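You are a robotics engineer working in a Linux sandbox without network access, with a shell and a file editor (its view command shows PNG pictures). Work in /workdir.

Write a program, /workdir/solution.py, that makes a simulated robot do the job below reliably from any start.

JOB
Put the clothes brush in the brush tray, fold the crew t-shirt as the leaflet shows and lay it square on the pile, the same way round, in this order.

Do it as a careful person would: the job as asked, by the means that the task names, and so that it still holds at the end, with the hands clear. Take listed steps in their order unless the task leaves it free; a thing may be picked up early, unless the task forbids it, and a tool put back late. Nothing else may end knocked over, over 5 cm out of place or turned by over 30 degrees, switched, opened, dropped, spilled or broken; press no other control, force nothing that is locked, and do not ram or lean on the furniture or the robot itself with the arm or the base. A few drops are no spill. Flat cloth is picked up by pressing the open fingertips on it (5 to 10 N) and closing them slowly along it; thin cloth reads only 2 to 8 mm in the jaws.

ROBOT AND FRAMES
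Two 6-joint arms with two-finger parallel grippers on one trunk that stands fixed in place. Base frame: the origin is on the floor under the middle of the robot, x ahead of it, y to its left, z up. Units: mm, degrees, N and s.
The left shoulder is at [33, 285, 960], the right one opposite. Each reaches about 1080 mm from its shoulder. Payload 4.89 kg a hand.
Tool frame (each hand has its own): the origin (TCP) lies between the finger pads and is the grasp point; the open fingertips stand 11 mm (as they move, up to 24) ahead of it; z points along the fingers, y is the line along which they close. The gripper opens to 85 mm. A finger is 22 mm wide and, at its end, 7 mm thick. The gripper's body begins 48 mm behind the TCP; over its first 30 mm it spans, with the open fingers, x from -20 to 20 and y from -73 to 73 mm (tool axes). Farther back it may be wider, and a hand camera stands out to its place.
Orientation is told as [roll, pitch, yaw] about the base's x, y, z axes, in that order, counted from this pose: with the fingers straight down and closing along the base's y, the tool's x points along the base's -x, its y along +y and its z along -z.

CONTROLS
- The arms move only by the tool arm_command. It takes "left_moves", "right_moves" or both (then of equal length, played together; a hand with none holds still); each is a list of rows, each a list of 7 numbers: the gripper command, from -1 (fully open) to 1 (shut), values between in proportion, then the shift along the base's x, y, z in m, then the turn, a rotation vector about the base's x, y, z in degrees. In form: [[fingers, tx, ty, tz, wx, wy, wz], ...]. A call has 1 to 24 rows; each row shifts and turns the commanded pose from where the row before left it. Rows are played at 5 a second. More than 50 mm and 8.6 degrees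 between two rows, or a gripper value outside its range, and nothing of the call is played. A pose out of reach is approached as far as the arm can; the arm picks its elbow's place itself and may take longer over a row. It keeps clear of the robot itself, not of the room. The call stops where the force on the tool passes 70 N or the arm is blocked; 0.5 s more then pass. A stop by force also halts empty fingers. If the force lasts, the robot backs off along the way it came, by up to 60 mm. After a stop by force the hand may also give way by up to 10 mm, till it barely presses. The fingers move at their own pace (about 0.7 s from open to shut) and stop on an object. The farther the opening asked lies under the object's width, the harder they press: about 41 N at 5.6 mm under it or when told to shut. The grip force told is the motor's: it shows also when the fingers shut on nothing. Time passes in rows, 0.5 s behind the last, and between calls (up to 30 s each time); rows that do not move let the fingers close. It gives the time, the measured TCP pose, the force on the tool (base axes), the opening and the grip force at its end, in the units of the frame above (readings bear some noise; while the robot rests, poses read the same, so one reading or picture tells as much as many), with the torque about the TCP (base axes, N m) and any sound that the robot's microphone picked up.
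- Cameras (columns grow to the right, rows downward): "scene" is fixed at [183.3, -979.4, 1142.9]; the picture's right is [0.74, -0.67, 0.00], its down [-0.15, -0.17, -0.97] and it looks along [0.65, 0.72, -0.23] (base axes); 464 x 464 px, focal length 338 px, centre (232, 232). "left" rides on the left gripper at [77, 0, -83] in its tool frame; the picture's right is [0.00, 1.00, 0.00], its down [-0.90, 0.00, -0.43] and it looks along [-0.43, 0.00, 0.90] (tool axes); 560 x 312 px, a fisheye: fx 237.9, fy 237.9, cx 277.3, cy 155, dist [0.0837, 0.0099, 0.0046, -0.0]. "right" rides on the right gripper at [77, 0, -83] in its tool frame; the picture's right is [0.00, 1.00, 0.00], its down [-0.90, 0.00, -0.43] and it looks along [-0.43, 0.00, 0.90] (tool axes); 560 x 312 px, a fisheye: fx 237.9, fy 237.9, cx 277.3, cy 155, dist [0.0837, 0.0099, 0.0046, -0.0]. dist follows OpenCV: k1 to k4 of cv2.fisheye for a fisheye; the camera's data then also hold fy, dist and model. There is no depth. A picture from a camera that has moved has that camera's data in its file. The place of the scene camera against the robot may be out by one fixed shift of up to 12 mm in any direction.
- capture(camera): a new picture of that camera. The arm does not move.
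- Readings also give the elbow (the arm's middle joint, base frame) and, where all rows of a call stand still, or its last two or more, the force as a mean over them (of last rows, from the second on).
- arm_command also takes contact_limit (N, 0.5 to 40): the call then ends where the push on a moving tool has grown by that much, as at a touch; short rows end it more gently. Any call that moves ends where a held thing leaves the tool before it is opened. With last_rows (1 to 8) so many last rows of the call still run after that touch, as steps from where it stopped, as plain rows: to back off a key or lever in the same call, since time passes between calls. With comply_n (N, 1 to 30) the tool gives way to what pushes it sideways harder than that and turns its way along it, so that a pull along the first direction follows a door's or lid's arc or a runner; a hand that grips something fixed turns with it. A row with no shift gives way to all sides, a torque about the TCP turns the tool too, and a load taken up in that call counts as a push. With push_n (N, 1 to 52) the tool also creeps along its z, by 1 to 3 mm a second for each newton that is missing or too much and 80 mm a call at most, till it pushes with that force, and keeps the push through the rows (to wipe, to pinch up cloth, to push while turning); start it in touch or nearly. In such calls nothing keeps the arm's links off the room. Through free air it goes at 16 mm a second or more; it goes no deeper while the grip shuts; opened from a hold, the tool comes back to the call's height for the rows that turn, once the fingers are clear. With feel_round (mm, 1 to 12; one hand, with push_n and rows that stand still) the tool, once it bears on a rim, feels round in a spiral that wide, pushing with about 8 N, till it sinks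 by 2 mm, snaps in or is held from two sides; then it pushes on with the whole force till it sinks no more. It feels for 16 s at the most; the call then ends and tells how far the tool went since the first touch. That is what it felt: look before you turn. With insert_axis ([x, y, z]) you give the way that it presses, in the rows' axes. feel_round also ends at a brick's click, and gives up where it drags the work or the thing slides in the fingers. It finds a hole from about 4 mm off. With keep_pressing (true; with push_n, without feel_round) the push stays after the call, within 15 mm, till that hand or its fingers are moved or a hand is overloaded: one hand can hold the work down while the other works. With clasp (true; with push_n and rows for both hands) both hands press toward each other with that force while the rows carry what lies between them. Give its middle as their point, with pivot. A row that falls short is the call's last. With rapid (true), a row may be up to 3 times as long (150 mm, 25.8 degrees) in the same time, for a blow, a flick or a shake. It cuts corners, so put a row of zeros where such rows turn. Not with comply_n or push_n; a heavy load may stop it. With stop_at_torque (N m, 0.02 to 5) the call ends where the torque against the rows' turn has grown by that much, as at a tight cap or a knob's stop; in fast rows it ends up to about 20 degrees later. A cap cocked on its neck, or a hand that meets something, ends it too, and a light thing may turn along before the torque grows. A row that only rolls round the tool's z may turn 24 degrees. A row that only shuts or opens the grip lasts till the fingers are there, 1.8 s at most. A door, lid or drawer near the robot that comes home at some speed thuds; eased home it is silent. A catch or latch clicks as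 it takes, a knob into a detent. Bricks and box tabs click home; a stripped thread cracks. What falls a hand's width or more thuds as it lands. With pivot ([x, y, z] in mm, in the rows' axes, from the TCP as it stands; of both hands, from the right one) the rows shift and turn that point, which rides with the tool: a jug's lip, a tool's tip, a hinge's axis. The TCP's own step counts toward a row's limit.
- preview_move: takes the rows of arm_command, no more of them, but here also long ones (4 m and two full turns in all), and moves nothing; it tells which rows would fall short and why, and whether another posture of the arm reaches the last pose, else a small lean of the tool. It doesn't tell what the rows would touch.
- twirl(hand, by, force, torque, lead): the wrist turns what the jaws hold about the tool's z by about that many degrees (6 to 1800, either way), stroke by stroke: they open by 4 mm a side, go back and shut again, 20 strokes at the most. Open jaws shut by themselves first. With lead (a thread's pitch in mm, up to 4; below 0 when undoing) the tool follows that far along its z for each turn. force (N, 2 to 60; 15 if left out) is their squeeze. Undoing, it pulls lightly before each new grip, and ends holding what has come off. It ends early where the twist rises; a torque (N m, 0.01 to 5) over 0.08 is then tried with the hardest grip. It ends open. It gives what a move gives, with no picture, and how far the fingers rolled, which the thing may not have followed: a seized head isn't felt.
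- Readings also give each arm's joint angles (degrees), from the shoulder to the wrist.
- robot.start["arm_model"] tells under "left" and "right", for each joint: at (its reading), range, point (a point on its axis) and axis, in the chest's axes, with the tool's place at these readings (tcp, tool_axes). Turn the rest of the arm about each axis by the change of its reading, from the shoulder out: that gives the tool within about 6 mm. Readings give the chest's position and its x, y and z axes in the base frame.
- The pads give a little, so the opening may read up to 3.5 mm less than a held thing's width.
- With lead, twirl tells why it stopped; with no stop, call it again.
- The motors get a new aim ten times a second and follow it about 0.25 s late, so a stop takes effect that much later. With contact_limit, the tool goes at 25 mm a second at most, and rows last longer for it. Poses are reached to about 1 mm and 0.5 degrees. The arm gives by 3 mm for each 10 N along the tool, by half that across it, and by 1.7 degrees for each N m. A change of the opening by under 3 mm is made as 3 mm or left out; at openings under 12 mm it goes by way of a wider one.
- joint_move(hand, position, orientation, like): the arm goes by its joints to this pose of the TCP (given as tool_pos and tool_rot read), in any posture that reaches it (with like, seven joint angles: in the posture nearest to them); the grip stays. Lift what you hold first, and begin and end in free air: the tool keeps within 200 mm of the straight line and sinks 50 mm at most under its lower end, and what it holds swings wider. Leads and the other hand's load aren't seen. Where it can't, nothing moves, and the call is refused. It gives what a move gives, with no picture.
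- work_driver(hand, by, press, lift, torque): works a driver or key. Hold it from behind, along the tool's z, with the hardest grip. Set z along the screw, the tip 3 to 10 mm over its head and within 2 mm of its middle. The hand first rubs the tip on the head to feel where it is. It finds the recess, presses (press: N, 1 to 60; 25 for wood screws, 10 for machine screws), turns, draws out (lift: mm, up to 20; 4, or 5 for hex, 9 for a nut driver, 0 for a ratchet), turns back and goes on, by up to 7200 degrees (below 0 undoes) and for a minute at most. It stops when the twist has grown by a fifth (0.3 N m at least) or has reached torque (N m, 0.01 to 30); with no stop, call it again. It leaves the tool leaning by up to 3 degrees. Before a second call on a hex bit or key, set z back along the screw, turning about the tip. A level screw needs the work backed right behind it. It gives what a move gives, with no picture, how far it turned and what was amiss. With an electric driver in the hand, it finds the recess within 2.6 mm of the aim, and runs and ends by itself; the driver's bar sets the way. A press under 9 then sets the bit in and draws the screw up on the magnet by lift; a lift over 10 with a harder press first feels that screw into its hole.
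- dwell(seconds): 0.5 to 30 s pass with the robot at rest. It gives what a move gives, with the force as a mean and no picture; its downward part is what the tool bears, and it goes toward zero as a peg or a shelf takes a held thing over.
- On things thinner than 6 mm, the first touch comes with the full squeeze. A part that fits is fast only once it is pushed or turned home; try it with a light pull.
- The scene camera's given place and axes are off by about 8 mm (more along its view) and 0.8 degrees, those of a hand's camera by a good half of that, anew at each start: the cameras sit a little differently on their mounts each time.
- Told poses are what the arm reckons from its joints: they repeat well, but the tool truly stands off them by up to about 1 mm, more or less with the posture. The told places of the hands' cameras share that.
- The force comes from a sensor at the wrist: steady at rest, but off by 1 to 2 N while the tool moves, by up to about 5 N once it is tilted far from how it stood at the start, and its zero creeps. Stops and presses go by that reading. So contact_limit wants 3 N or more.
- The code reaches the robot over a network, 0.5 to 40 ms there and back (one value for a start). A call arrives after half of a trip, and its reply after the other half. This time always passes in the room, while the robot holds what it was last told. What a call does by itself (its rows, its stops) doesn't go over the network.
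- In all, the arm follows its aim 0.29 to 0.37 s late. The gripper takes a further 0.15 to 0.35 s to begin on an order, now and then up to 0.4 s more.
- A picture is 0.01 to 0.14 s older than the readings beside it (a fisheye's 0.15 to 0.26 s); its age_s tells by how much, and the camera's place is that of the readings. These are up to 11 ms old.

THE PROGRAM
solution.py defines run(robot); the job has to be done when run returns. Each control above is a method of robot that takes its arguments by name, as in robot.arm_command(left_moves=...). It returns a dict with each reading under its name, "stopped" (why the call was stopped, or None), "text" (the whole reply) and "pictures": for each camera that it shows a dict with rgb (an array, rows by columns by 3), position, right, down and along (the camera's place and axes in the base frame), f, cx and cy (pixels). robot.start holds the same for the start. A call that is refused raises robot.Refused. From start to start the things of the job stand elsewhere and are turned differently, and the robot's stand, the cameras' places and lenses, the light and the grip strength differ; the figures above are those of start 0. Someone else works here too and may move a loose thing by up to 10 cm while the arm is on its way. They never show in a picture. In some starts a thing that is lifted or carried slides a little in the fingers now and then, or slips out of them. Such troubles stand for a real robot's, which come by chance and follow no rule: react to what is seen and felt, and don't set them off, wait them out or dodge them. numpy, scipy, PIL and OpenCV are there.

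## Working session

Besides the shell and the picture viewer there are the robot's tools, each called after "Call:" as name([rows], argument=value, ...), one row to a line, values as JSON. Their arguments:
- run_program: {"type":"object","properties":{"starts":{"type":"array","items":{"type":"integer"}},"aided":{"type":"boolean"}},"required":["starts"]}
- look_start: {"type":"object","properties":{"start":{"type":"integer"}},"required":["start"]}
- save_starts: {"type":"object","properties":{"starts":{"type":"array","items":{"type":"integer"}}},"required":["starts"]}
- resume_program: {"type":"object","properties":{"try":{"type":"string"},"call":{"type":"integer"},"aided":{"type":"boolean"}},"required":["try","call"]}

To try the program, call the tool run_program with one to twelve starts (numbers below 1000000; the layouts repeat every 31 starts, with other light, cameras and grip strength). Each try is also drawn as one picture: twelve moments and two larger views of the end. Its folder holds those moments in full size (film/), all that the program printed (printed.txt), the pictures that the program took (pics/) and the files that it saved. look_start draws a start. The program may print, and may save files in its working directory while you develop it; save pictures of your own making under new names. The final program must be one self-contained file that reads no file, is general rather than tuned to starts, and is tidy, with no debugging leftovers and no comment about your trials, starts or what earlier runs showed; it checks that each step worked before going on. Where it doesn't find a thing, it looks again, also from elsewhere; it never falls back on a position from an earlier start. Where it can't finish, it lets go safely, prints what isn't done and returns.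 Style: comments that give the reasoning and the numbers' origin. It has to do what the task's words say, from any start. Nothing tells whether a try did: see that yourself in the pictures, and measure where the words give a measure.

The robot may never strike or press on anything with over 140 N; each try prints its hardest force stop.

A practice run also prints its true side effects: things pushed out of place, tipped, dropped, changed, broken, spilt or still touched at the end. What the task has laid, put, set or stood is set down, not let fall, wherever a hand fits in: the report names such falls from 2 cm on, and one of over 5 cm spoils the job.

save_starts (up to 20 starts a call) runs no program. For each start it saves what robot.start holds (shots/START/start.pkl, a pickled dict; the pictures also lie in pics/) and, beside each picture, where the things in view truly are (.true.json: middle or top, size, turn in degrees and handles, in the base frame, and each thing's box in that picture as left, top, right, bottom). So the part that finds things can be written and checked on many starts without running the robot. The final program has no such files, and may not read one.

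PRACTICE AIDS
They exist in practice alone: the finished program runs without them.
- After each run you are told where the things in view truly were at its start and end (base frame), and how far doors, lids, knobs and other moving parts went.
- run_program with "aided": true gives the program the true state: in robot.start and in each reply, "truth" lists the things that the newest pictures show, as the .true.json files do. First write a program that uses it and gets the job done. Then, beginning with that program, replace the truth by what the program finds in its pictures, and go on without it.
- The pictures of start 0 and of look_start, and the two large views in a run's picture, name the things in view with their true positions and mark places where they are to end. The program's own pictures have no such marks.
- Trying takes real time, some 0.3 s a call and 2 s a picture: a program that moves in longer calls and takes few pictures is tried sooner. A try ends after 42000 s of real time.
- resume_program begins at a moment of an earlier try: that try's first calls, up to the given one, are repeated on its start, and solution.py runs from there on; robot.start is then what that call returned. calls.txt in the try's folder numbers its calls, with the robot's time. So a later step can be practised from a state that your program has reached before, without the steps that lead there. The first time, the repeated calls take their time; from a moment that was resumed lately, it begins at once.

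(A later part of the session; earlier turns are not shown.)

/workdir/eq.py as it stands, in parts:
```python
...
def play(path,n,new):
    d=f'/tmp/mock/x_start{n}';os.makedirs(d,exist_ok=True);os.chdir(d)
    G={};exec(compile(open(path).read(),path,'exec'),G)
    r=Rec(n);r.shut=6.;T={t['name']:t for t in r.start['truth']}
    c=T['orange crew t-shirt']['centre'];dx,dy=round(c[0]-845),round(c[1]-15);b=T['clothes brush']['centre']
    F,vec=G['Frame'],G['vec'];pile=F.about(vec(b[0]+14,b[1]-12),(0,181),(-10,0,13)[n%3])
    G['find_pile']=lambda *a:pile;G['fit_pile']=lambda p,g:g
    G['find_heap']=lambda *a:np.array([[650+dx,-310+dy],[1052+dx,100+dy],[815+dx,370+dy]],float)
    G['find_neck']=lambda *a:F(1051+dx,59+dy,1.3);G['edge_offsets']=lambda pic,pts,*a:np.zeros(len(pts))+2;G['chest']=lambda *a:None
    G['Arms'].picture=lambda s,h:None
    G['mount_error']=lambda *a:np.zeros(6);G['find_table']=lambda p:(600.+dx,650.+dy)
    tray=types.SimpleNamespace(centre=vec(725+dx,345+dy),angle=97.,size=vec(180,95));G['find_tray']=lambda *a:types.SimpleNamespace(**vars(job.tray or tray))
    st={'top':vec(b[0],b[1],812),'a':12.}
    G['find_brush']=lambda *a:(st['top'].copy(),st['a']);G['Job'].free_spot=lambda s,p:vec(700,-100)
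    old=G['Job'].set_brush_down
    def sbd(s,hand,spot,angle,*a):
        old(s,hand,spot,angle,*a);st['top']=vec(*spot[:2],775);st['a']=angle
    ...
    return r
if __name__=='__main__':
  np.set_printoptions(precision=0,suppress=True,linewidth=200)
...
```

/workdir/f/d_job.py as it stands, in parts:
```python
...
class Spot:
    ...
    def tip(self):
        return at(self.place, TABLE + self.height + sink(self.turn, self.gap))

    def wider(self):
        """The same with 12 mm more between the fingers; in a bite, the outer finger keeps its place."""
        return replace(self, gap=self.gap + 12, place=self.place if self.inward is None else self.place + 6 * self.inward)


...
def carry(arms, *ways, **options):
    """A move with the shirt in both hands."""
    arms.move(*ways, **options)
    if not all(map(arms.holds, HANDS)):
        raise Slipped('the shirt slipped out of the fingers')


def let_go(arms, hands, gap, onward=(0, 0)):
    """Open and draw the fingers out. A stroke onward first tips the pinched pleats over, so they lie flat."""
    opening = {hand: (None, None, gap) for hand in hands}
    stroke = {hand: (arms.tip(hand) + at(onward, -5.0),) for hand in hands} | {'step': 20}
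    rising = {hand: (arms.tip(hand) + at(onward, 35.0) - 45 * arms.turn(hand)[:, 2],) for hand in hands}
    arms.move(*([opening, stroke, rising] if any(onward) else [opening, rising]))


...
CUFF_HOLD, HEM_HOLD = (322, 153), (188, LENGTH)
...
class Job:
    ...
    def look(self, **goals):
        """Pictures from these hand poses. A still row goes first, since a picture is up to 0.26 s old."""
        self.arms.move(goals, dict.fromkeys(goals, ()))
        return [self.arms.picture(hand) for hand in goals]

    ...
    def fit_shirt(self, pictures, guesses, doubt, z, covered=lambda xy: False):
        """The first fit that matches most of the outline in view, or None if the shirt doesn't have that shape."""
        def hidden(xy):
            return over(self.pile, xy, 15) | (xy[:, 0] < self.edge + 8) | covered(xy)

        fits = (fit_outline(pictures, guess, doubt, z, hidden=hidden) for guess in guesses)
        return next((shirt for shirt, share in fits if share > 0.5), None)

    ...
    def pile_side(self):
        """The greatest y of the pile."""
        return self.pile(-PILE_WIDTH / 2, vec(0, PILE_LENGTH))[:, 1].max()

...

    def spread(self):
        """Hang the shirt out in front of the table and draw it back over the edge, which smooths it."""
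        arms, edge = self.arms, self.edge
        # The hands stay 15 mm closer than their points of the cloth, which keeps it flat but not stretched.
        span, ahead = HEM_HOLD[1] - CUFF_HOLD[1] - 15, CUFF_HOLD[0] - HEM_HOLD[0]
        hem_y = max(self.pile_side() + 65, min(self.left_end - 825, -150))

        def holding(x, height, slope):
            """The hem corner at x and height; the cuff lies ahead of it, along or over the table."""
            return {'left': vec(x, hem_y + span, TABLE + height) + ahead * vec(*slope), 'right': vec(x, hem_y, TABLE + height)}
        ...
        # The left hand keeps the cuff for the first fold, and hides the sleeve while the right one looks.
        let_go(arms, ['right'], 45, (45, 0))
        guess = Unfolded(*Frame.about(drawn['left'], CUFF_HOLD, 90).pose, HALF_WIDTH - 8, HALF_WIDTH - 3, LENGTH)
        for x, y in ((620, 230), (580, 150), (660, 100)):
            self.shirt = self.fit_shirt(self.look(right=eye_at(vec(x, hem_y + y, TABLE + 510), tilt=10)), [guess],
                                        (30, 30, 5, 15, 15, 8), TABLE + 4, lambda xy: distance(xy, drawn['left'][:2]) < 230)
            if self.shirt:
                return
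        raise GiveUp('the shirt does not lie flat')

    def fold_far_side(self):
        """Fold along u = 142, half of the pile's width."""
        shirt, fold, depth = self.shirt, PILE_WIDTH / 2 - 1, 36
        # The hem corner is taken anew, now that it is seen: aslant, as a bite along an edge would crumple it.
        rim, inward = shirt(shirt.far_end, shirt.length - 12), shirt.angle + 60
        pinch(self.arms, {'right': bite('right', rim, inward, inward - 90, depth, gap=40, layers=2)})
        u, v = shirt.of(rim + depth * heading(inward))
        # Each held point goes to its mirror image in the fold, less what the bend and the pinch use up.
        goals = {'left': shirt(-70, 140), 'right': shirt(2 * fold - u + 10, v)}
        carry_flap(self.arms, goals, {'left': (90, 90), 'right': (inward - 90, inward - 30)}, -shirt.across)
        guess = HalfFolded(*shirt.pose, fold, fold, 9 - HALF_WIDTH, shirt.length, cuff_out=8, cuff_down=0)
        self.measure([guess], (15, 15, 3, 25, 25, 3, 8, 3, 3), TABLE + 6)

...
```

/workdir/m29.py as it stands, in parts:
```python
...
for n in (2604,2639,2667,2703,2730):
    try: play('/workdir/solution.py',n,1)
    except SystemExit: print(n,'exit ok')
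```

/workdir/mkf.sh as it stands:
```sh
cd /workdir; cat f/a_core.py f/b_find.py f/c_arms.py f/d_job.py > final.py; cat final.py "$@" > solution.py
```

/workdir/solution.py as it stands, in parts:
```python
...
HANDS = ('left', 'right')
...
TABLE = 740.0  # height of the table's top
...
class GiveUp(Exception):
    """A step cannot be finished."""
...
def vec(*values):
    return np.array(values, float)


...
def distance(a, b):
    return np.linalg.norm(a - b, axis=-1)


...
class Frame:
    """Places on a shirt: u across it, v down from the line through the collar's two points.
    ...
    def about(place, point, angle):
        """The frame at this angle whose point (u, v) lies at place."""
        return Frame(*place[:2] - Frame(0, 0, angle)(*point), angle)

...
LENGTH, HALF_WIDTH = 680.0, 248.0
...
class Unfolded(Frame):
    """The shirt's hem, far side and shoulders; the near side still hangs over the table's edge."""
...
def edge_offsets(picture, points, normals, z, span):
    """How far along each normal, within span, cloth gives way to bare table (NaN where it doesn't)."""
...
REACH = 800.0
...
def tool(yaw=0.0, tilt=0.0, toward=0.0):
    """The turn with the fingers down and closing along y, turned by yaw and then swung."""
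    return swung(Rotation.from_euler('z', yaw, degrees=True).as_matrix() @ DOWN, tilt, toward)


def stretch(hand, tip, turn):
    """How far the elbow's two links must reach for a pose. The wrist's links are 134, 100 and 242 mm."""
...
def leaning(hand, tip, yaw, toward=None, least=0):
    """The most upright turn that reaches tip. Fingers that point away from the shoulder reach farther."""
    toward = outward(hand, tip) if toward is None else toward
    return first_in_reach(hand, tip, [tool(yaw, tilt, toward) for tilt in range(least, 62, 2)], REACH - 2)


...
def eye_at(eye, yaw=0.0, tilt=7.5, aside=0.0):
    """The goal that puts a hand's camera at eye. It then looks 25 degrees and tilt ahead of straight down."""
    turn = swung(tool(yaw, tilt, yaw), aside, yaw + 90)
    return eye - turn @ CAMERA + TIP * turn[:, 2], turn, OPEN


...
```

View /workdir/v/a.png

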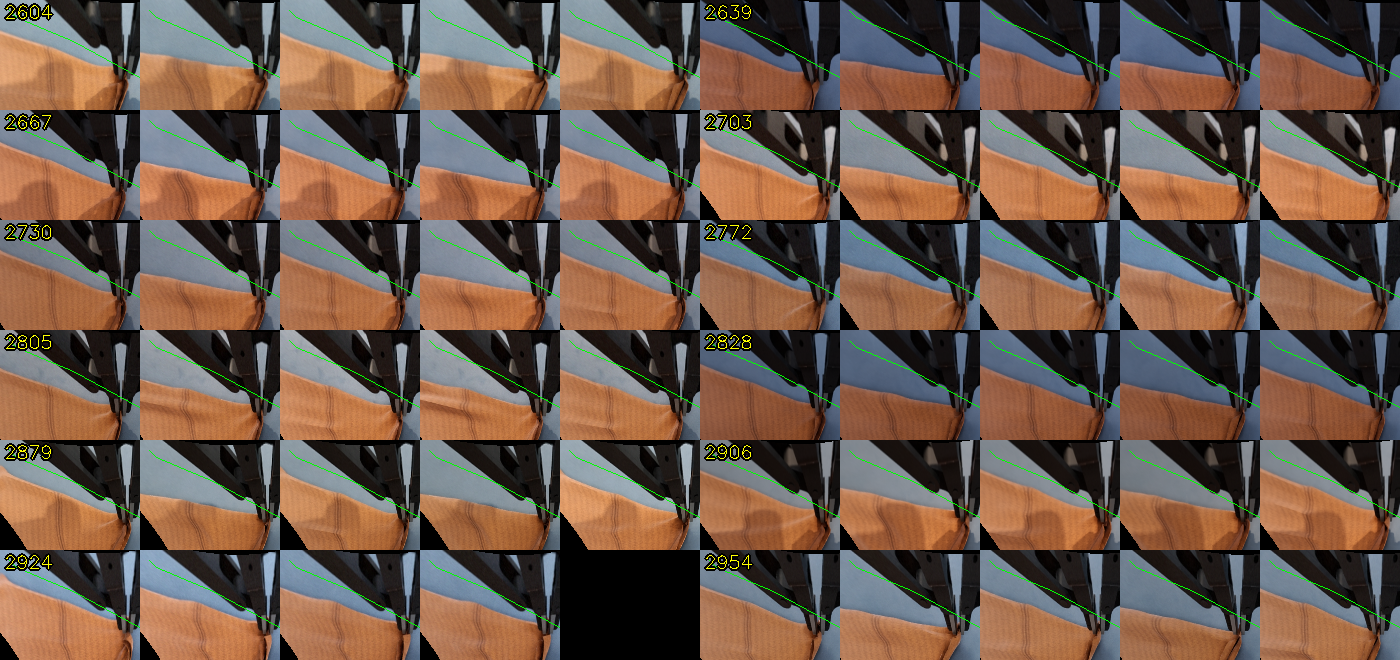

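View /workdir/v/b.png

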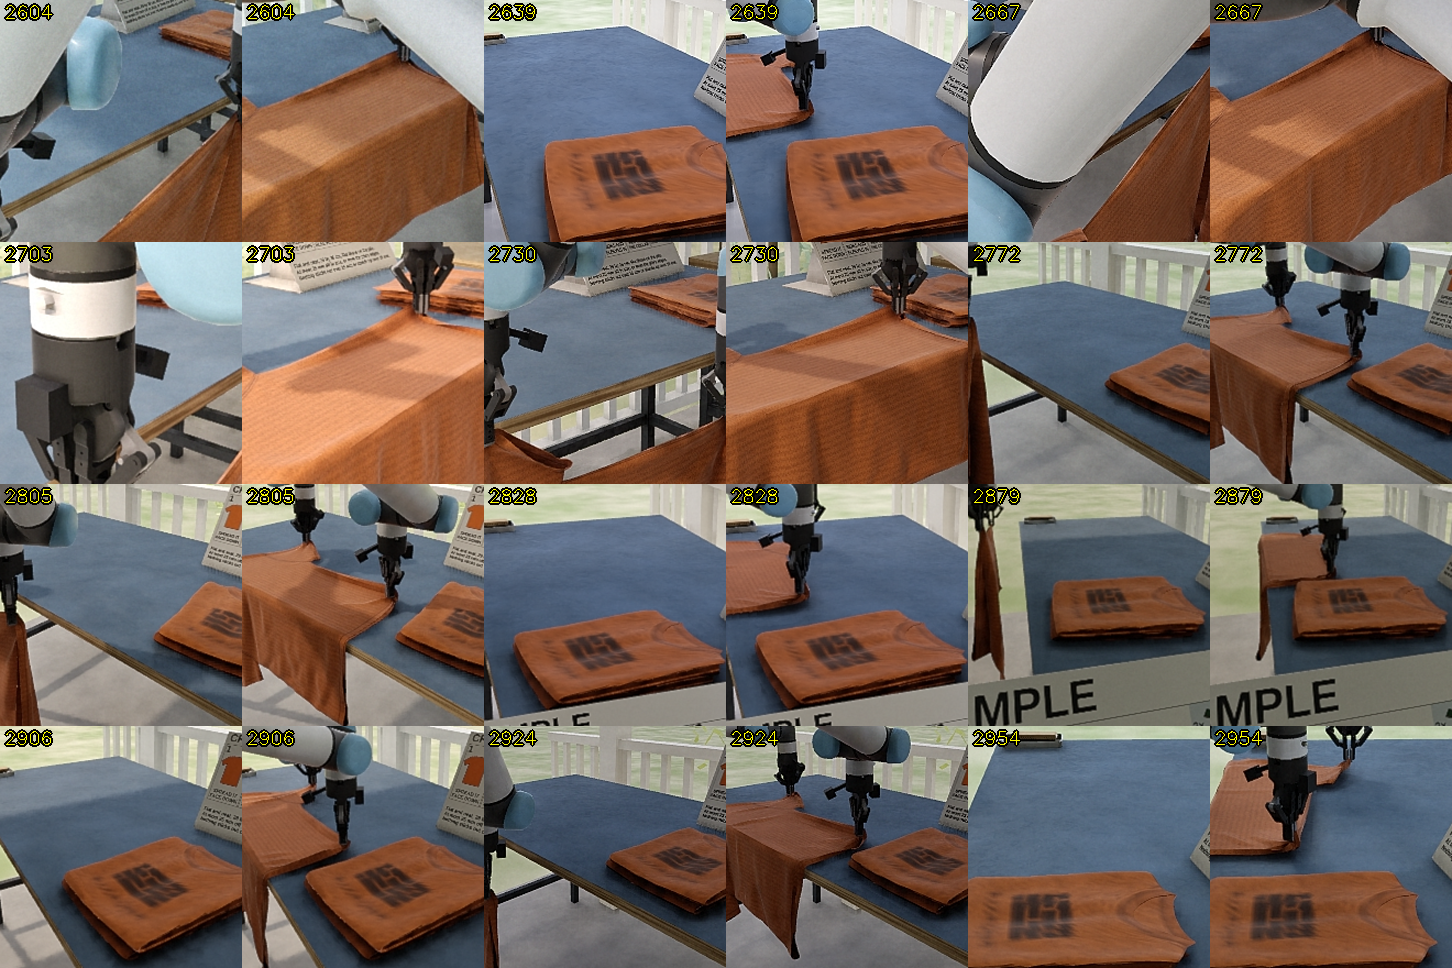

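```bash
cd /workdir && cat > /tmp/new_spread.py <<'E'
    def shoulder_lies_flat(self):
        """Behind the held cuff, the shirt's top edge slopes by a third; tucked under, by a quarter or less."""
        back = vec(110, 150, 190, 230)
        points = self.arms.tip('left')[:2] + (0, 50) - np.outer(back, (1, 0))
        offsets = edge_offsets(self.look(left=())[0], points, np.tile(vec(0, 1), (4, 1)), TABLE + 5, 90)
        seen = np.isfinite(offsets)
        return seen.sum() > 1 and np.polyfit(back[seen], offsets[seen], 1)[0] > 0.295

    def spread(self):
        """Hang the shirt out in front of the table and draw it back over the edge, which smooths it."""
        arms, edge = self.arms, self.edge
        # The hands stay 15 mm closer than their points of the cloth, which keeps it flat but not stretched.
        span, ahead = HEM_HOLD[1] - CUFF_HOLD[1] - 15, CUFF_HOLD[0] - HEM_HOLD[0]
        hem_y = max(self.pile_side() + 65, min(self.left_end - 825, -150))

        def holding(cuff, hem, aside=0):
            """Cuff and hem corner, each so far beyond the table's edge and so high over its top."""
            tips = {'left': vec(edge + cuff[0], hem_y + aside + span, TABLE + cuff[1]),
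                    'right': vec(edge + hem[0], hem_y + aside, TABLE + hem[1])}
            return {hand: (tips[hand], leaning(hand, tips[hand], yaw)) for hand, yaw in zip(HANDS, (90, -30))}

        def hanging(x):
            """From 440 mm up, the shirt's lower side just clears the table."""
            return holding((x, 440 + ahead), (x, 440))

        def lying(x, height):
            return holding((x, height), (x - ahead, height))

        # The first lift parts the hands only a little: the hem has to come off the chest before they can.
        lifted = hanging(0)
        carry(arms, {'left': (arms.tip('left') + (-60, 40, 155),), 'right': (arms.tip('right') + (-80, -60, 175),)},
              {'left': (lifted['left'][0] - (0, 45, 0), tool(60)), 'right': (lifted['right'][0] + (0, 20, 0), tool(-15))})
        for tries_left in (2, 1, 0):
            carry(arms, hanging(-150), step=30)
            # Nothing holds the shoulder, so it curls. The table's edge strokes it out again if it meets
            # the sleeve close under the fingers, and if the shirt comes onto it aslant, hem end first.
            carry(arms, holding((-130, 45), (-130, 37), aside=130), step=40)
            carry(arms, holding((10, 42), (-40, 37), aside=20), step=32)
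            carry(arms, lying(119, 42), lying(174, 42), step=30)
            carry(arms, lying(330, 31), step=36)
            if self.shoulder_lies_flat():
                break
            if tries_left:
                carry(arms, hanging(30))
        else:
            self.flaws.append("the shirt's far shoulder is not seen to lie smooth")
        # Then as far as the left hand reaches with a lean of 34 degrees; more would put its wrist on the table.
        drawn = 520
        while stretch('left', lying(drawn, 20)['left'][0], tool(90, 34, 6)) > REACH:
            drawn -= 5
        carry(arms, lying(drawn, 20), step=36)

        # The left hand keeps the cuff for the first fold, and hides the sleeve while the right one looks.
        let_go(arms, ['right'], 45, (45, 0))
        cuff = arms.tip('left')[:2]
        guess = Unfolded(*Frame.about(cuff, CUFF_HOLD, 90).pose, HALF_WIDTH - 8, HALF_WIDTH - 3, LENGTH)
        for x, y in ((620, 230), (580, 150), (660, 100)):
            self.shirt = self.fit_shirt(self.look(right=eye_at(vec(x, hem_y + y, TABLE + 510), tilt=10)), [guess],
                                        (30, 30, 5, 15, 15, 8), TABLE + 4, lambda xy: distance(xy, cuff) < 230)
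            if self.shirt:
                return
        raise GiveUp('the shirt does not lie flat')

E
python - <<'E'
s=open('/workdir/f/d_job.py').read()
a=s.index('    def spread(self):');b=s.index('    def fold_far_side(self):')
open('/workdir/f/d_job.py','w').write(s[:a]+open('/tmp/new_spread.py').read()+s[b:])
E
cp solution.py sol_029.py; sh mkf.sh; cat > m30.py <<'E'
import sys
sys.argv=['x']
exec(open('eq.py').read().split("if __name__")[0].replace("np.zeros(len(pts))+2","(np.array([10,25,36,49.]) if len(pts)==4 else np.zeros(len(pts))+2)").replace("return r\nif","return r\nif"))
np.set_printoptions(precision=0,suppress=True,linewidth=200)
for n in (2604,2703,2906):
    b=play('/workdir/solution.py',n,1)
    print(n,b.l['t'])
    for t in [t for t in b.track if t[0]==3][-16:]: print(t[1],t[2])
E
python m30.py 2>&1 | tail -60; grep -n "shot" runs/029_start2604/log.txt | head -4; grep -n "shot" runs/029_start2906/log.txt | head -4
```

```text
Folded: 275 mm wide at the collar, 279 at the crease, 360 long.
Laid: -4 mm across, 0 mm along and 0.0 degrees off the pile.
2604 260.7
[825. 357. 756.  -2.   0.  33.  40. 932. -88. 789.   9. -24.  -0.  40.] 1
[825. 357. 753.  -2.   0.  33.  40. 932. -88. 789.   9. -24.  -0.  40.] 1
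[825. 357. 750.  -2.   0.  33.  40. 932. -88. 789.   9. -24.  -0.  40.] 1
[825. 357. 752.  -2.   0.  33.   6. 932. -88. 790.   9. -24.  -0.   6.] 1
[825. 357. 766.  -2.   0.  33.   6. 932. -88. 804.   9. -24.  -0.   6.] 2
[ 720.  369. 1034.   -2.    0.   41.    6.  783. -150. 1040.    7.  -17.   -4.    6.] 8
[ 600.  292. 1337.   -0.    0.   60.    6.  600. -155. 1203.    0.    0.  -15.    6.] 8
[ 450.  337. 1337.    0.    0.   90.    6.  450. -175. 1203.    0.    0.  -30.    6.] 6
[470. 467. 808.   0.   0.  90.   6. 470. -45. 800.   0.   0. -30.   6.] 14
[ 610.  357.  805.    0.    0.   90.    6.  560. -155.  800.    0.    0.  -30.    6.] 6
[ 774.  337.  805.    0.    0.   90.    6.  640. -175.  805.    0.    0.  -30.    6.] 6
[ 930.  337.  794.    0.    0.   90.    6.  796. -175.  794.    0.    0.  -30.    6.] 5
[ 930.  337.  794.    0.    0.   90.    6.  796. -175.  794.    0.    0.  -30.    6.] 2
[1077.  336.  779.  -34.   -2.   90.    6.  954. -175.  783.    4.   -5.  -30.    6.] 5
[1077.  336.  779.  -34.   -2.   90.    6.  991. -177.  862.    9.  -10.  -31.   45.] 6
[1077.  336.  779.  -34.   -2.   90.    6.  710.   55. 1182.   -0.  -10.   -0.   85.] 12
Folded: 275 mm wide at the collar, 279 at the crease, 360 long.
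Laid: -4 mm across, 0 mm along and 0.0 degrees off the pile.
2703 259.3
[875. 507. 756.  -2.   0.  33.  40. 977.  60. 790.  16. -38.  -4.  40.] 1
[875. 507. 753.  -2.   0.  33.  40. 977.  60. 790.  16. -38.  -4.  40.] 1
[875. 507. 750.  -2.   0.  33.  40. 977.  60. 790.  16. -38.  -4.  40.] 1
[875. 507. 752.  -2.   0.  33.   6. 977.  60. 791.  16. -38.  -4.   6.] 1
[875. 507. 766.  -2.   0.  33.   6. 977.  60. 805.  16. -38.  -4.   6.] 2
[ 760.  475. 1060.   -1.    0.   42.    6.  815.  -39. 1054.   11.  -25.   -7.    6.] 9
[ 650.  330. 1337.    0.    0.   60.    6.  650. -117. 1203.    0.    0.  -15.    6.] 8
[ 500.  375. 1337.    0.    0.   90.    6.  500. -137. 1203.    0.    0.  -30.    6.] 6
[520. 505. 808.   0.   0.  90.   6. 520.  -7. 800.   0.   0. -30.   6.] 14
[ 660.  395.  805.    0.    0.   90.    6.  610. -117.  800.    0.    0.  -30.    6.] 6
[ 824.  375.  805.    0.    0.   90.    6.  690. -137.  805.    0.    0.  -30.    6.] 6
[ 978.  375.  794.   -4.   -0.   90.    6.  846. -137.  794.    0.    0.  -30.    6.] 5
[ 978.  375.  794.   -4.   -0.   90.    6.  846. -137.  794.    0.    0.  -30.    6.] 2
[1082.  374.  779.  -34.   -3.   91.    6.  957. -138.  783.    6.   -8.  -30.    6.] 4
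[1082.  374.  779.  -34.   -3.   91.    6.  992. -140.  862.   12.  -12.  -31.   45.] 6
[1082.  374.  779.  -34.   -3.   91.    6.  710.   92. 1182.    1.  -11.   -0.   85.] 12
!!REACH right [ 956.   56. 1005.] 817
Folded: 275 mm wide at the collar, 279 at the crease, 360 long.
Laid: -4 mm across, 0 mm along and 0.0 degrees off the pile.
2906 259.0
[875. 557. 756.  -2.   0.  33.  40. 973. 108. 788.  28. -54. -13.  40.] 1
[875. 557. 753.  -2.   0.  33.  40. 973. 108. 788.  28. -54. -13.  40.] 1
[875. 557. 750.  -2.   0.  33.  40. 973. 108. 788.  28. -54. -13.  40.] 1
[875. 557. 752.  -2.   0.  33.   6. 973. 108. 789.  28. -54. -13.   6.] 1
[875. 557. 766.  -2.   0.  33.   6. 973. 108. 803.  28. -54. -13.   6.] 2
[ 760.  527. 1060.   -2.    0.   42.    6.  812.   12. 1053.   17.  -36.  -10.    6.] 9
[ 650.  385. 1337.    0.    0.   60.    6.  650.  -62. 1203.    0.    0.  -15.    6.] 8
[ 500.  430. 1337.    0.    0.   90.    6.  500.  -82. 1203.    0.    0.  -30.    6.] 6
[520. 560. 808.   0.   0.  90.   6. 520.  48. 800.   0.   0. -30.   6.] 14
[660. 450. 805.   0.   0.  90.   6. 610. -62. 800.   0.   0. -30.   6.] 6
[824. 430. 805.   0.   0.  90.   6. 690. -82. 805.   0.   0. -30.   6.] 6
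[978. 430. 794.  -4.  -0.  90.   6. 846. -82. 794.   0.   0. -30.   6.] 5
[978. 430. 794.  -4.  -0.  90.   6. 846. -82. 794.   0.   0. -30.   6.] 2
[1082.  428.  779.  -34.   -5.   91.    6.  956.  -83.  782.   10.  -10.  -31.    6.] 4
[1082.  428.  779.  -34.   -5.   91.    6.  988.  -86.  860.   15.  -15.  -32.   45.] 6
[1082.  428.  779.  -34.   -5.   91.    6.  708.  146. 1181.    6.  -17.   -1.   85.] 12
1:shot lowered 107.0 [468. 463. 785.] [4.0, 2.7]
2:shot touch 109.7 [608. 353. 782.] [4.0, 2.7]
3:shot halfway 113.3 [928. 333. 771.] [4.0, 2.7]
5:shot halfway 126.9 [928. 333. 771.] [4.0, 2.7]
1:shot lowered 111.9 [522. 532. 785.] [3.2, 2.4]
2:shot touch 114.7 [662. 422. 782.] [3.2, 2.4]
3:shot halfway 118.2 [982. 402. 771.] [3.6, 2.4]
5:shot halfway 131.4 [982. 402. 771.] [3.2, 2.4]
```

```bash
cd /workdir && sed -i 's/carry(arms, lying(119, 42), lying(174, 42), step=30)/carry(arms, lying(120, 42), step=30)/' f/d_job.py && cat f/a_core.py
```

```text
"""Put the clothes brush in its tray, fold the t-shirt as the leaflet shows and lay it on the pile.

The shirt lies heaped, face up, with its hem thrown over its chest. It is taken by a cuff and a hem
corner, hung in front of the table and drawn back over the edge, which leaves it face down with the
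collar to the left. The sides are folded in, then the hem. The packet is lifted by its crease,
turned, and laid on the pile with its collar on top and at the same end as the others'.

The spread shirt needs the tray's place, and the left hand does not reach the pile where it stands,
so both are slid aside for a while and slid back at the end.

Things are found in the hand cameras' pictures. Units are mm, degrees and N in the base frame;
"far" and "near" are told from the robot.
"""
import copy
import math
from contextlib import suppress
from dataclasses import astuple, dataclass, replace

import cv2
import numpy as np
from scipy.optimize import least_squares
from scipy.spatial.transform import Rotation

HANDS = ('left', 'right')

# Measured sizes of the workplace and its things.
TABLE = 740.0  # height of the table's top
BRUSH_SIZE, BRUSH_HEIGHT = (130.0, 42.0), 33.0
TRAY_SIZE, TRAY_HEIGHT = (180.0, 95.0), 22.0
PILE_WIDTH, PILE_LENGTH, PILE_TOP = 286.0, 372.0, TABLE + 39

# From the leaflet: the folded shirt's size, and how far it may be off in size or place.
FOLDED_WIDTH, FOLDED_LENGTH, TOLERANCE = 290.0, 360.0, 25.0


class GiveUp(Exception):
    """A step cannot be finished."""


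class Slipped(GiveUp):
    """A hand has lost what it held."""


def vec(*values):
    return np.array(values, float)


UP = vec(0, 0, 1)


def heading(degrees):
    return vec(math.cos(math.radians(degrees)), math.sin(math.radians(degrees)))


def bearing(direction):
    return math.degrees(math.atan2(direction[1], direction[0]))


def distance(a, b):
    return np.linalg.norm(a - b, axis=-1)


def at(xy, z):
    """The point or points xy at the height z."""
    xy = np.asarray(xy, float)[..., :2]
    return np.concatenate([xy, np.broadcast_to(z, xy.shape[:-1])[..., None]], -1)


def mirrored(point, a, b):
    """Where a fold along the line from a to b takes the point."""
    along = (b - a) / distance(a, b)
    return 2 * (a + along * ((point - a) @ along)) - point


# ------------------------------------------------------------------ the shirt's shapes

@dataclass
class Frame:
    """Places on a shirt: u across it, v down from the line through the collar's two points.

    The angle is the bearing from hem to collar. While the shirt is folded, with its collar to the
    left, u grows toward its far side.
    """
    x: float
    y: float
    angle: float

    @staticmethod
    def about(place, point, angle):
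        """The frame at this angle whose point (u, v) lies at place."""
        return Frame(*place[:2] - Frame(0, 0, angle)(*point), angle)

    @property
    def pose(self):
        return self.x, self.y, self.angle

    @property
    def up(self):
        return heading(self.angle)

    @property
    def across(self):
        return heading(self.angle - 90)

    def __call__(self, u, v):
        return vec(self.x, self.y) + np.multiply.outer(u, self.across) - np.multiply.outer(v, self.up)

    def of(self, xy):
        offset = np.asarray(xy)[..., :2] - (self.x, self.y)
        return vec(offset @ self.across, -offset @ self.up)

    def moved(self, x, y, angle):
        return replace(self, x=x, y=y, angle=angle)


# The flat shirt's pattern as (u, v), measured on it; the other half is its mirror image.
LENGTH, HALF_WIDTH = 680.0, 248.0
NECKLINE = [(0, 21), (35, 18), (60, 11), (78, 0), (92, 15)]
SHOULDER, CUFF_TOP, CUFF_LOW, ARMPIT = (207, 62), (365, 148), (297, 272), (HALF_WIDTH, 255)
TOP_EDGE = [*NECKLINE, (145, 37), SHOULDER, CUFF_TOP]
MIDDLE = (0, 190)  # of a shirt on the pile


def top_edge(u):
    return float(np.interp(abs(u), *zip(*TOP_EDGE)))


def shoulders(far, near):
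    """The shirt's top edge from u = far to u = near."""
    return [(far, top_edge(far)), *NECKLINE[:0:-1], *[(-u, v) for u, v in NECKLINE], (near, top_edge(near))]


# Each shape below is a stage of the work. Its corners go round it anticlockwise, and its fields
# are what is measured in pictures: mostly the u of a side at its top and its lower end.

@dataclass
class Neck(Frame):
    """The collar and one shoulder, as they show at the heap's rim."""
    droop: float

    def corners(self):
        return [NECKLINE[3], NECKLINE[1], *[(-u, v) for u, v in NECKLINE], (-SHOULDER[0], SHOULDER[1] + self.droop)]


@dataclass
class Unfolded(Frame):
    """The shirt's hem, far side and shoulders; the near side still hangs over the table's edge."""
    far_top: float
    far_end: float
    length: float

    def corners(self):
        return [(-HALF_WIDTH, self.length), (self.far_end, self.length), (self.far_top, ARMPIT[1]),
                *shoulders(SHOULDER[0], -SHOULDER[0])]


@dataclass
class HalfFolded(Frame):
    """The far side is folded in. The near sleeve lies off the pattern by cuff_out and cuff_down."""
    far_top: float
    far_end: float
    near_end: float
    length: float
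    cuff_out: float
    cuff_down: float

    def cuff(self, corner):
        return -corner[0] - self.cuff_out, corner[1] + self.cuff_down

    def corners(self):
        return [(self.far_end, self.length), *shoulders(self.far_top, -SHOULDER[0]), self.cuff(CUFF_TOP),
                self.cuff(CUFF_LOW), (-ARMPIT[0], ARMPIT[1]), (self.near_end, self.length), (self.far_end, self.length)]


@dataclass
class Folded(Frame):
    """Both sides are folded in. The lower end is the hem or, once that is folded up, the crease."""
    far_top: float
    far_end: float
    near_top: float
    near_end: float
    far_length: float
    near_length: float

    @property
    def widths(self):
        return vec(self.far_top - self.near_top, self.far_end - self.near_end)

    @property
    def length(self):
        return (self.far_length + self.near_length) / 2

    def corners(self):
        return [(self.far_end, self.far_length), *shoulders(self.far_top, self.near_top),
                (self.near_end, self.near_length), (self.far_end, self.far_length)]


@dataclass
class CollarEnd(Frame):
    """What shows of the folded sides while the hem is held up."""
    far_top: float
    near_top: float

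    def corners(self):
        return [(self.far_top, 110), *shoulders(self.far_top, self.near_top), (self.near_top, 110)]


def outline(shape):
    return shape(*np.transpose(shape.corners()))


def over(pile, xy, margin):
    """Whether xy lies on the pile or within margin of it."""
    u, v = pile.of(xy)
    return (np.abs(u) < PILE_WIDTH / 2 + margin) & (np.abs(v - PILE_LENGTH / 2 + 5) < PILE_LENGTH / 2 + margin)


# ------------------------------------------------------------------ pictures

class Picture:
    """A hand camera's picture with a colour score: 0 on the blue table, 1 on the orange cloth."""

    def __init__(self, data):
        self.data = data
        self.axes = np.transpose([data['right'], data['down'], data['along']])
        self.eye = vec(*data['position'])
        self.rgb = cv2.GaussianBlur(data['rgb'].astype(np.float32), (0, 0), 0.6)
        red, green, blue = np.moveaxis(self.rgb, -1, 0)
        # A ratio of colours is the same in light and shade. Its two ends are taken from the picture
        # itself, so the colour cast drops out; the usual values stand in for one that doesn't show.
        warmth = (red - blue) / (red + blue + 6)
        lit = self.rgb.max(-1) > 50
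        cold = warmth[lit & (warmth < -0.07)]
        warm = warmth[lit & (warmth > 0.35) & (green < 0.75 * red)]
        table = np.median(cold) if cold.size > 500 else -0.22
        cloth = np.median(warm) if warm.size > 500 else 0.58
        self.score = ((warmth - table) / (cloth - table)).astype(np.float32)

    def remounted(self, mount):
        """The same picture from a camera turned (3 angles) and shifted (3 lengths) in its own axes."""
        other = copy.copy(self)
        other.axes = self.axes @ Rotation.from_rotvec(mount[:3], degrees=True).as_matrix()
        other.eye = self.eye + self.axes @ mount[3:]
        return other

    def pixel(self, points):
        """Column and row of points in the base frame, by OpenCV's fisheye model."""
        data = self.data
        x, y, z = np.moveaxis((np.asarray(points, float) - self.eye) @ self.axes, -1, 0)
        radius = np.maximum(np.hypot(x, y), 1e-9)
        angle = np.arctan2(radius, z)
        scale = angle * np.polyval([*data['dist'][::-1], 1], angle ** 2) / radius
        return np.stack([data['cx'] + data['f'] * x * scale, data['cy'] + data['fy'] * y * scale], -1)

    def sample(self, image, points):
        """The image's values at a 2-D array of points; NaN outside the picture."""
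        pixels = self.pixel(points).astype(np.float32)
        return cv2.remap(image, pixels[..., 0], pixels[..., 1], cv2.INTER_LINEAR,
                         borderMode=cv2.BORDER_CONSTANT, borderValue=[math.nan] * 3)

    def shading(self, points):
        """Brightness of the cloth at the points, as a logarithm so that exposure drops out."""
        return self.sample(np.log(self.rgb[..., 0] + 20), points)


def edge_offsets(picture, points, normals, z, span):
    """How far along each normal, within span, cloth gives way to bare table (NaN where it doesn't)."""
    steps = np.arange(-span - 9, span + 10, 1.0)
    score = picture.sample(picture.score, at(points[:, None] + steps[:, None] * normals[:, None], z))
    # An edge counts only with clear cloth 9 mm before it and clear table 9 mm behind it,
    # which rules out the fingers, the tray and the floor.
    before, inner, outer, after = score[:, :-19], score[:, 9:-10], score[:, 10:-9], score[:, 19:]
    hit = (before > 0.7) & (inner >= 0.5) & (outer < 0.5) & (after < 0.2)
    offsets = np.where(hit, steps[9:-10] + (inner - 0.5) / np.maximum(inner - outer, 1e-6), np.inf)
    nearest = offsets[np.arange(len(points)), np.abs(offsets).argmin(1)]
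    return np.where(np.isfinite(nearest), nearest, np.nan)


def along_outline(shape, counts):
    """Points on the shape's sides, so many on each, and their outward normals."""
    corners, points, normals = outline(shape), [], []
    for a, b, count in zip(corners, corners[1:], counts):
        along = (b - a) / distance(a, b)
        points.append(a + (np.arange(count)[:, None] + 0.5) / max(count, 1) * (b - a))
        normals.append(np.tile([along[1], -along[0]], (count, 1)))
    return np.concatenate(points), np.concatenate(normals)


def fit_outline(pictures, guess, doubt, z, spans=(60, 45, 30, 20, 14, 14), within=6, hidden=None):
    """Fit a shape to the cloth's edges, which are looked for within ever smaller spans.

    doubt tells how far each field of the guess may be out. Returns the shape and the share of its
    outline that lies within so many mm of an edge. hidden tells where no edge can show; up to half
    of the outline is excused for that.
    """
    shape, start, doubt = type(guess), vec(*astuple(guess)), vec(*doubt)
    fields = start.copy()
    corners = outline(guess)
    counts = np.ceil(distance(corners[1:], corners[:-1]) / 6).astype(int)
    for span in spans:
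        points, normals = along_outline(shape(*fields), counts)
        slopes = np.stack([((along_outline(shape(*fields + nudge), counts)[0] - points) * normals).sum(1) / 0.1
                           for nudge in np.eye(len(fields)) * 0.1], 1)
        # The nearer camera has the say on each point: it sees finer and looks less from the side.
        offsets = np.stack([edge_offsets(picture, points, normals, z, span) for picture in pictures])
        nearness = np.stack([distance(at(points, z), picture.eye) ** -4 for picture in pictures])
        nearness = nearness / nearness.max(0) * np.isfinite(offsets)
        offset = np.nansum(offsets * nearness, 0) / np.maximum(nearness.sum(0), 1e-9)
        in_view = ~hidden(points) if hidden else np.full(len(points), True)
        seen = in_view & (nearness.sum(0) > 0)
        # Least squares with Cauchy weights. Neighbours on a wavy edge err together, so a point
        # counts as if it were good to 10 mm only.
        step = np.zeros(len(fields))
        for _ in range(5):
            weights = seen / (1 + ((offset - slopes @ step) / (span / 4)) ** 2) / 10 ** 2
            step = np.linalg.solve(slopes.T @ (slopes * weights[:, None]) + np.diag(doubt ** -2),
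                                   slopes.T @ (weights * offset) + (start - fields) / doubt ** 2)
        fields += step
    matched = seen & (np.abs(offset - slopes @ step) < within)
    return shape(*fields), matched.sum() / max(in_view.sum(), len(points) / 2)
```

```bash
cd /workdir && cat f/b_find.py; awk 'length>120 {print FILENAME":"FNR": "length}' f/*.py
```

```text
# ------------------------------------------------------------------ finding things

# Pictures are laid onto a level grid that covers all the table within the arms' reach.
CELL = 2.0
GRID = np.stack(np.meshgrid(np.arange(500, 1400, CELL), np.arange(-950, 950, CELL), indexing='ij'), -1)

# Where the hand's own fingers and body show in its camera's picture, in pixels.
FINGERS = [[(135, 178), (215, 178), (215, 312), (0, 312)], [(345, 178), (425, 178), (560, 312), (345, 312)],
           [(0, 292), (560, 292), (560, 312), (0, 312)]]

# Colour scores: the table stays under BARE in light and shade; the grey tray lies just over it.
BARE = 0.14


def unhidden(picture, points):
    free = np.ones(picture.score.shape, np.float32)
    for corners in FINGERS:
        cv2.fillPoly(free, [np.int32(corners)], 0)
    return picture.sample(free, points) > 0.99


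def common_spots(first, second):
    """Details of the cloth as each of two pictures, taken from one place, puts them on the table."""
    z = TABLE + 15
    points = at(GRID, z)
    views, both = [], np.uint8(distance(GRID, first.eye[:2]) < 650)
    for picture in (first, second):
        grey = np.nan_to_num(picture.shading(points))
        detail = cv2.GaussianBlur(grey, (0, 0), 1) - cv2.GaussianBlur(grey, (0, 0), 6)
        views.append(np.uint8(np.clip(128 + 350 * detail, 0, 255)))
        both &= unhidden(picture, points)
    cloth = cv2.dilate(np.uint8(first.sample(first.score, points) > 0.8), np.ones((9, 9)))
    here = cv2.goodFeaturesToTrack(views[0], 150, 0.02, 6, mask=cv2.erode(both, np.ones((27, 27))) & cloth, blockSize=9)
    if here is None or len(here) < 10:
        return np.zeros((2, 0, 3))
    there, found, _ = cv2.calcOpticalFlowPyrLK(*views, here, None, winSize=(23, 23), maxLevel=2)
    return [at(GRID[0, 0] + CELL * cells[found[:, 0] > 0, 0, ::-1], z) for cells in (here, there)]


def mount_error(first, *others):
    """How a hand camera sits off its told place, from pictures taken with it turned about that place.

    With the right mount, all pictures put a detail at the same spot, and the middle of the jaws
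    shows halfway between the two dark fingers.
    """
    pairs = [(other, *common_spots(first, other)) for other in others]
    # Rows 222 to 240 cross the finger pads, and these alone are dark in all of the pictures.
    light = np.max([picture.rgb for picture in (first, *others)], 0).max(-1)[222:240].mean(0)
    dark = np.flatnonzero(light < 0.6 * np.percentile(light[225:330], 20))
    jaw_column = (dark[dark < 277].max(initial=0) + dark[dark > 277].min(initial=554)) / 2
    jaw_middle = first.eye + first.axes @ vec(0, 41, 117)

    def landing(picture, spots, mount):
        eye = picture.eye + picture.axes @ mount[3:]
        rays = (spots - picture.eye) @ Rotation.from_rotvec(picture.axes @ mount[:3], degrees=True).as_matrix().T
        return (eye + rays * (spots[:, 2:] - eye[2]) / rays[:, 2:])[:, :2]

    def misses(mount):
        """Each miss over its expected size: 3 mm, 0.7 pixels, and the mount's stated play."""
        apart = np.concatenate([landing(first, here, mount) - landing(other, there, mount)
                                for other, here, there in pairs]).ravel() / 3
        off_middle = first.remounted(mount).pixel(jaw_middle)[0] - jaw_column
        return [*apart / np.sqrt(1 + apart ** 2), off_middle / 0.7, *mount / np.repeat([0.35, 4.0], 3)]

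    return least_squares(misses, np.zeros(6)).x


def plan_view(pictures, z):
    """Colour score and colour on the grid at height z, from the nearest camera that sees each cell."""
    points = at(GRID, z)
    nearest = np.full(GRID.shape[:2], np.inf)
    score, rgb = np.full(GRID.shape[:2], np.nan, np.float32), np.zeros(points.shape, np.float32)
    for picture in pictures:
        away = distance(GRID, picture.eye[:2])
        better = unhidden(picture, points) & (away < nearest)
        nearest[better] = away[better]
        score[better] = picture.sample(picture.score, points)[better]
        rgb[better] = picture.sample(picture.rgb, points)[better]
    return score, rgb


def is_cloth(score, rgb):
    """The brush's wood scores almost as high as the cloth, but it is yellower."""
    return (score > 0.65) & (rgb[..., 1] < 0.76 * rgb[..., 0])


def blobs(mask, smallest, opening=3):
    """Rims of the grid's patches of more than smallest mm2, the largest first."""
    mask = cv2.morphologyEx(np.uint8(mask), cv2.MORPH_OPEN, np.ones((opening, opening)))
    contours = cv2.findContours(mask, cv2.RETR_EXTERNAL, cv2.CHAIN_APPROX_NONE)[0]
    rims = [np.float32(GRID[0, 0] + CELL * contour[:, 0, ::-1]) for contour in contours]
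    return sorted((rim for rim in rims if cv2.contourArea(rim) > smallest), key=cv2.contourArea, reverse=True)


class Box:
    """The smallest rectangle round a rim. Its angle is the long side's, within 90 degrees of near_angle."""

    def __init__(self, rim, near_angle=0.0):
        centre, (a, b), angle = cv2.minAreaRect(rim)
        self.centre, self.size = vec(*centre), vec(max(a, b), min(a, b)) + CELL
        self.angle = (angle + (0 if a >= b else 90) - near_angle + 90) % 180 - 90 + near_angle
        self.filled = cv2.contourArea(rim) / max(a * b, 1)

    def like(self, size, tolerance):
        """Whether the patch has this size and fills its box at least as an ellipse would."""
        return self.filled > 0.77 and np.all(np.abs(self.size - size) < tolerance)


def find_table(pictures):
    """The x of the table's near edge and the y of its left end."""
    score, rgb = plan_view(pictures, TABLE)
    top = cv2.morphologyEx(np.uint8((score < BARE) | is_cloth(score, rgb)), cv2.MORPH_OPEN, np.ones((3, 3)))
    patches = blobs(cv2.morphologyEx(top, cv2.MORPH_CLOSE, np.ones((11, 11))), 5e5, 7)
    if not patches:
        return None
    x, y = patches[0].T
    edge = np.median([x[y == column].min() for column in np.unique(y)])
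    left_end = np.median([y[x == row].max() for row in np.unique(x[(x > edge) & (x < edge + 300)])])
    return float(edge - CELL), float(left_end + CELL)


def find_tray(pictures, edge, left_end, near_angle):
    """The tray's box: a pale patch of its size, on the part of the table that the left hand reaches."""
    score, rgb = plan_view(pictures, TABLE + 0.7 * TRAY_HEIGHT)
    pale = (score > BARE + 0.02) & ~is_cloth(score, rgb) & (rgb[..., 2] > 0.45 * np.median(rgb[score < BARE][:, 2]))
    pale &= (GRID[..., 0] > edge + 8) & (GRID[..., 1] < left_end - 14)
    for rim in blobs(cv2.morphologyEx(np.uint8(pale), cv2.MORPH_CLOSE, np.ones((5, 5))), 8000, 7):
        box = Box(rim, near_angle)
        # Along the table's left end its outer wall merges with the floor, so the inner one places it.
        if rim[:, 1].max() > left_end - 20 and abs(box.angle - 180) < 20 and 55 < box.size[1] < TRAY_SIZE[1]:
            box.centre += heading(box.angle - 90) * (TRAY_SIZE[1] + 3 - box.size[1]) / 2
            box.size[1] = TRAY_SIZE[1]
        # The walls, seen from the side, add about 5 mm.
        if box.like(vec(*TRAY_SIZE) + 5, 22) and box.centre[0] < edge + 450 and box.centre[1] > left_end - 800:
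            return box
    return None


def find_brush(pictures, edge):
    """The middle of the brush's top and the bearing of its length.

    Its wooden back is looked for first, at several colour levels; failing that, wood and black
    bristles together. The surest find wins, and of those the one seen most steeply.
    """
    z = PILE_TOP + BRUSH_HEIGHT
    found = []
    for picture in pictures:
        score, rgb = plan_view([picture], z)
        red, green, blue = np.moveaxis(rgb, -1, 0)
        steep = distance(GRID, picture.eye[:2]) < 1.15 * (picture.eye[2] - z)
        black = rgb.max(-1) < 0.5 * np.median(blue[score < BARE])
        wood = (green > 0.76 * red) & (green < red) & (red > 90)
        # Each look is a mask, its opening in cells, the size's tolerance, and a penalty in mm.
        looks = [(wood & (score > level), 5, 12, penalty) for level, penalty in ((0.46, 0), (0.41, 10), (0.36, 20))]
        looks += [((green > hue * red) & (score > np.where(black, 0.11, level)), 9, 17, 1000)
                  for hue, level in ((0.7, 0.26), (0.76, 0.36))]
        for mask, opening, tolerance, penalty in looks:
            for box in map(Box, blobs(mask & steep, 1500, opening)):
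                # Its length in the picture gives its height to 9 % of the way from the camera.
                ray, shrink = at(box.centre, z) - picture.eye, BRUSH_SIZE[0] / box.size[0]
                height = picture.eye[2] + ray[2] * shrink
                if box.like(vec(*BRUSH_SIZE) / shrink, tolerance) and 40 - 5 * tolerance < height - TABLE < 140:
                    # So it lies on the table or on the pile, unless it is clearly higher.
                    level = min(TABLE + BRUSH_HEIGHT + 2, z, key=lambda level: abs(level - height))
                    height = level if height < level - 0.09 * ray[2] else height
                    top = picture.eye + ray * (height - picture.eye[2]) / ray[2]
                    if top[0] > edge + 15:
                        found.append((np.hypot(*ray[:2]) + penalty, top, box.angle))
    return min(found, key=lambda item: item[0])[1:] if found else None


def fit_pile(pictures, guess):
    """The pile's frame near the guess. Its edges are rounded: they show 8 mm under its top and 3 mm in."""
    sizes = np.repeat([PILE_WIDTH / 2 - 3, 3 - PILE_WIDTH / 2, PILE_LENGTH - 7], 2)
    pile, share = fit_outline(pictures, Folded(*guess.pose, *sizes), (30, 30, 6, 4, 4, 4, 4, 6, 6),
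                              PILE_TOP - 8, spans=(45, 30, 20, 14, 14), within=8)
    return Frame(*pile.pose) if share > 0.55 else None


def find_pile(pictures):
    """The pile's frame. Its collars must point away from the robot for the fit to hold."""
    for box in map(Box, blobs(is_cloth(*plan_view(pictures, PILE_TOP - 8)), 6e4, 5)):
        if box.like((PILE_LENGTH + 10, PILE_WIDTH + 10), 45):
            return fit_pile(pictures, Frame(*box.centre + heading(box.angle) * PILE_LENGTH / 2, box.angle))
    return None


def find_heap(pictures, pile):
    """The rim of the largest patch of cloth beside the pile."""
    heaps = blobs(is_cloth(*plan_view(pictures, TABLE + 4)) & ~over(pile, GRID, 45), 4e4)
    return heaps[0] if heaps else None


def find_neck(picture, pile):
    """The collar on the heap's rim: one of its points is tried at every place of the rim."""
    heap = find_heap([picture], pile)
    if heap is None:
        return None
    score = np.clip(np.nan_to_num(plan_view([picture], TABLE + 4)[0], nan=0.5), 0, 1)
    best, guess = -1, None
    for angle in range(-60, 61, 4):
        neck = Neck(0, 0, angle, droop=10)
        points, normals = along_outline(neck, [4, 4, 4, 4, 4, 4, 3])
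        origins = heap - neck(-NECKLINE[3][0], 0)
        cells = [np.float32((origins[:, None] + points + side * normals - GRID[0, 0]) / CELL) for side in (-5, 5)]
        inside, outside = [cv2.remap(score, each[..., 1], each[..., 0], cv2.INTER_LINEAR).mean(1) for each in cells]
        match = inside - outside
        if match.max() > best:
            best, guess = match.max(), neck.moved(*origins[match.argmax()], angle)
    neck, share = fit_outline([picture], guess, (15, 15, 5, 15), TABLE + 4, spans=(14, 14, 10), within=3)
    return neck if share > 0.85 else None


def chest(picture, frame, z, margin=0):
    """The print on a folded shirt's chest, laid out in the shirt's own frame, without the slow shading."""
    u, v = np.meshgrid(np.arange(-90 - margin, 91 + margin, CELL), np.arange(90 - margin, 301 + margin, CELL))
    light = picture.shading(at(frame(u, v), z))
    light = np.nan_to_num(light, nan=np.nanmedian(light))
    return cv2.GaussianBlur(light, (0, 0), 0.8) - cv2.GaussianBlur(light, (0, 0), 9)


def find_chest(picture, pattern, guess, z, margin=60):
    """The frame, within margin of the guess, of a folded shirt that lies print up."""
    best, found = -1, guess
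    for spins in (np.arange(-18, 19, 3), np.arange(-2, 2.1, 0.5)):
        for frame in [Frame.about(found(*MIDDLE), MIDDLE, found.angle + spin) for spin in spins]:
            matches = cv2.matchTemplate(chest(picture, frame, z, margin), pattern, cv2.TM_CCOEFF_NORMED)
            _, match, _, cell = cv2.minMaxLoc(matches)
            if match > best:
                best, found = match, Frame(*frame(*vec(*cell) * CELL - margin), frame.angle)
    return found if best > 0.5 else None
f/d_job.py:31: 122
f/d_job.py:135: 123
f/d_job.py:270: 123
f/d_job.py:343: 126
f/d_job.py:368: 129
f/d_job.py:402: 122
f/d_job.py:461: 126
f/d_job.py:512: 124
f/d_job.py:527: 127
f/d_job.py:534: 125
f/d_job.py:569: 122
f/d_job.py:620: 122
f/d_job.py:628: 125
```

```bash
cd /workdir && sh mkf.sh && cp final.py /tmp/before.py && for n in 31 135 270 343 368 402 461 512 527 534 569 620 628; do sed -n "${n},$((n+1))p" f/d_job.py; echo; done
```

```text
        return replace(self, gap=self.gap + 12, place=self.place if self.inward is None else self.place + 6 * self.inward)


    return {hand: arms.tip(hand)[:2] + heading(inward) * gap / 2 for hand in HANDS}, {'left': far.lean, 'right': near.lean}


            if x < 900 and abs(y) < 330 and all(stretch(hand, at(spot, TABLE + 10), tool()) < REACH + 8 for hand in HANDS):
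                return spot

        self.shirt = self.search("the shirt's expected outline", lambda pictures: self.fit_shirt(pictures, guesses, doubt, z),
                                 left=max(collar, 120), right=min(hem, collar - 440, 0))

        pinch(self.arms, {'left': bite('left', cuff + 2 * neck.up, neck.angle - 58, neck.angle + 32, depth=38, gap=40, layers=2),
                          'right': Spot(corner, slanted, 40, LOOSE_CORNER_HEIGHT, force=0)})

              {'left': (lifted['left'][0] - (0, 45, 0), tool(60)), 'right': (lifted['right'][0] + (0, 20, 0), tool(-15))})
        for tries_left in (2, 1, 0):

            arms.move({hand: (at(goal(*point), arms.tip(hand)[2]), spin @ arms.turn(hand)) for hand, point in points.items()},
                      step=32, batch=7)

        goal = Frame(self.edge + 16 - shirt.near_top, max(min(self.left_end - 122, self.edge - 45), beside_pile), 90 + skew)
        points = {'left': (shirt.near_top + 22, 85), 'right': (shirt.near_end + 22, shirt.near_length - 45)}

            tips = {hand: at(frame(u + aside, crease + along * (v - crease)), TABLE + height) for hand, (u, v) in held.items()}
            return {hand: (tip, pitched(hand, tip, frame.angle - 90, leans[hand], pitch)) for hand, tip in tips.items()}

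        carry(arms, way(collar, 160 / flap, flap - 5, 0.2 * aside), way(collar, 0, flap - 5, 0.5 * aside), step=42, batch=10)
        seen, share = fit_outline(self.look(left=(), right=()), collar, (15, 30, 3, 0.1, 0.1), TABLE + 6)

        """The shirt on the pile has the same print as the one under it, which places it more exactly than its outline."""
        for picture in self.views_of_pile(guess):

        """Hang the packet by its crease, set its collar down on the pile's and lay it toward the robot: it turns over."""
        arms, shirt = self.arms, self.shirt

        places, leans = pinch_end(arms, shirt, (shirt.widths[1] - 175) / 2, depth=36, gap=46, layers=8, force=8, thickness=5)
        held = {hand: packet.of(place) for hand, place in places.items()}
```

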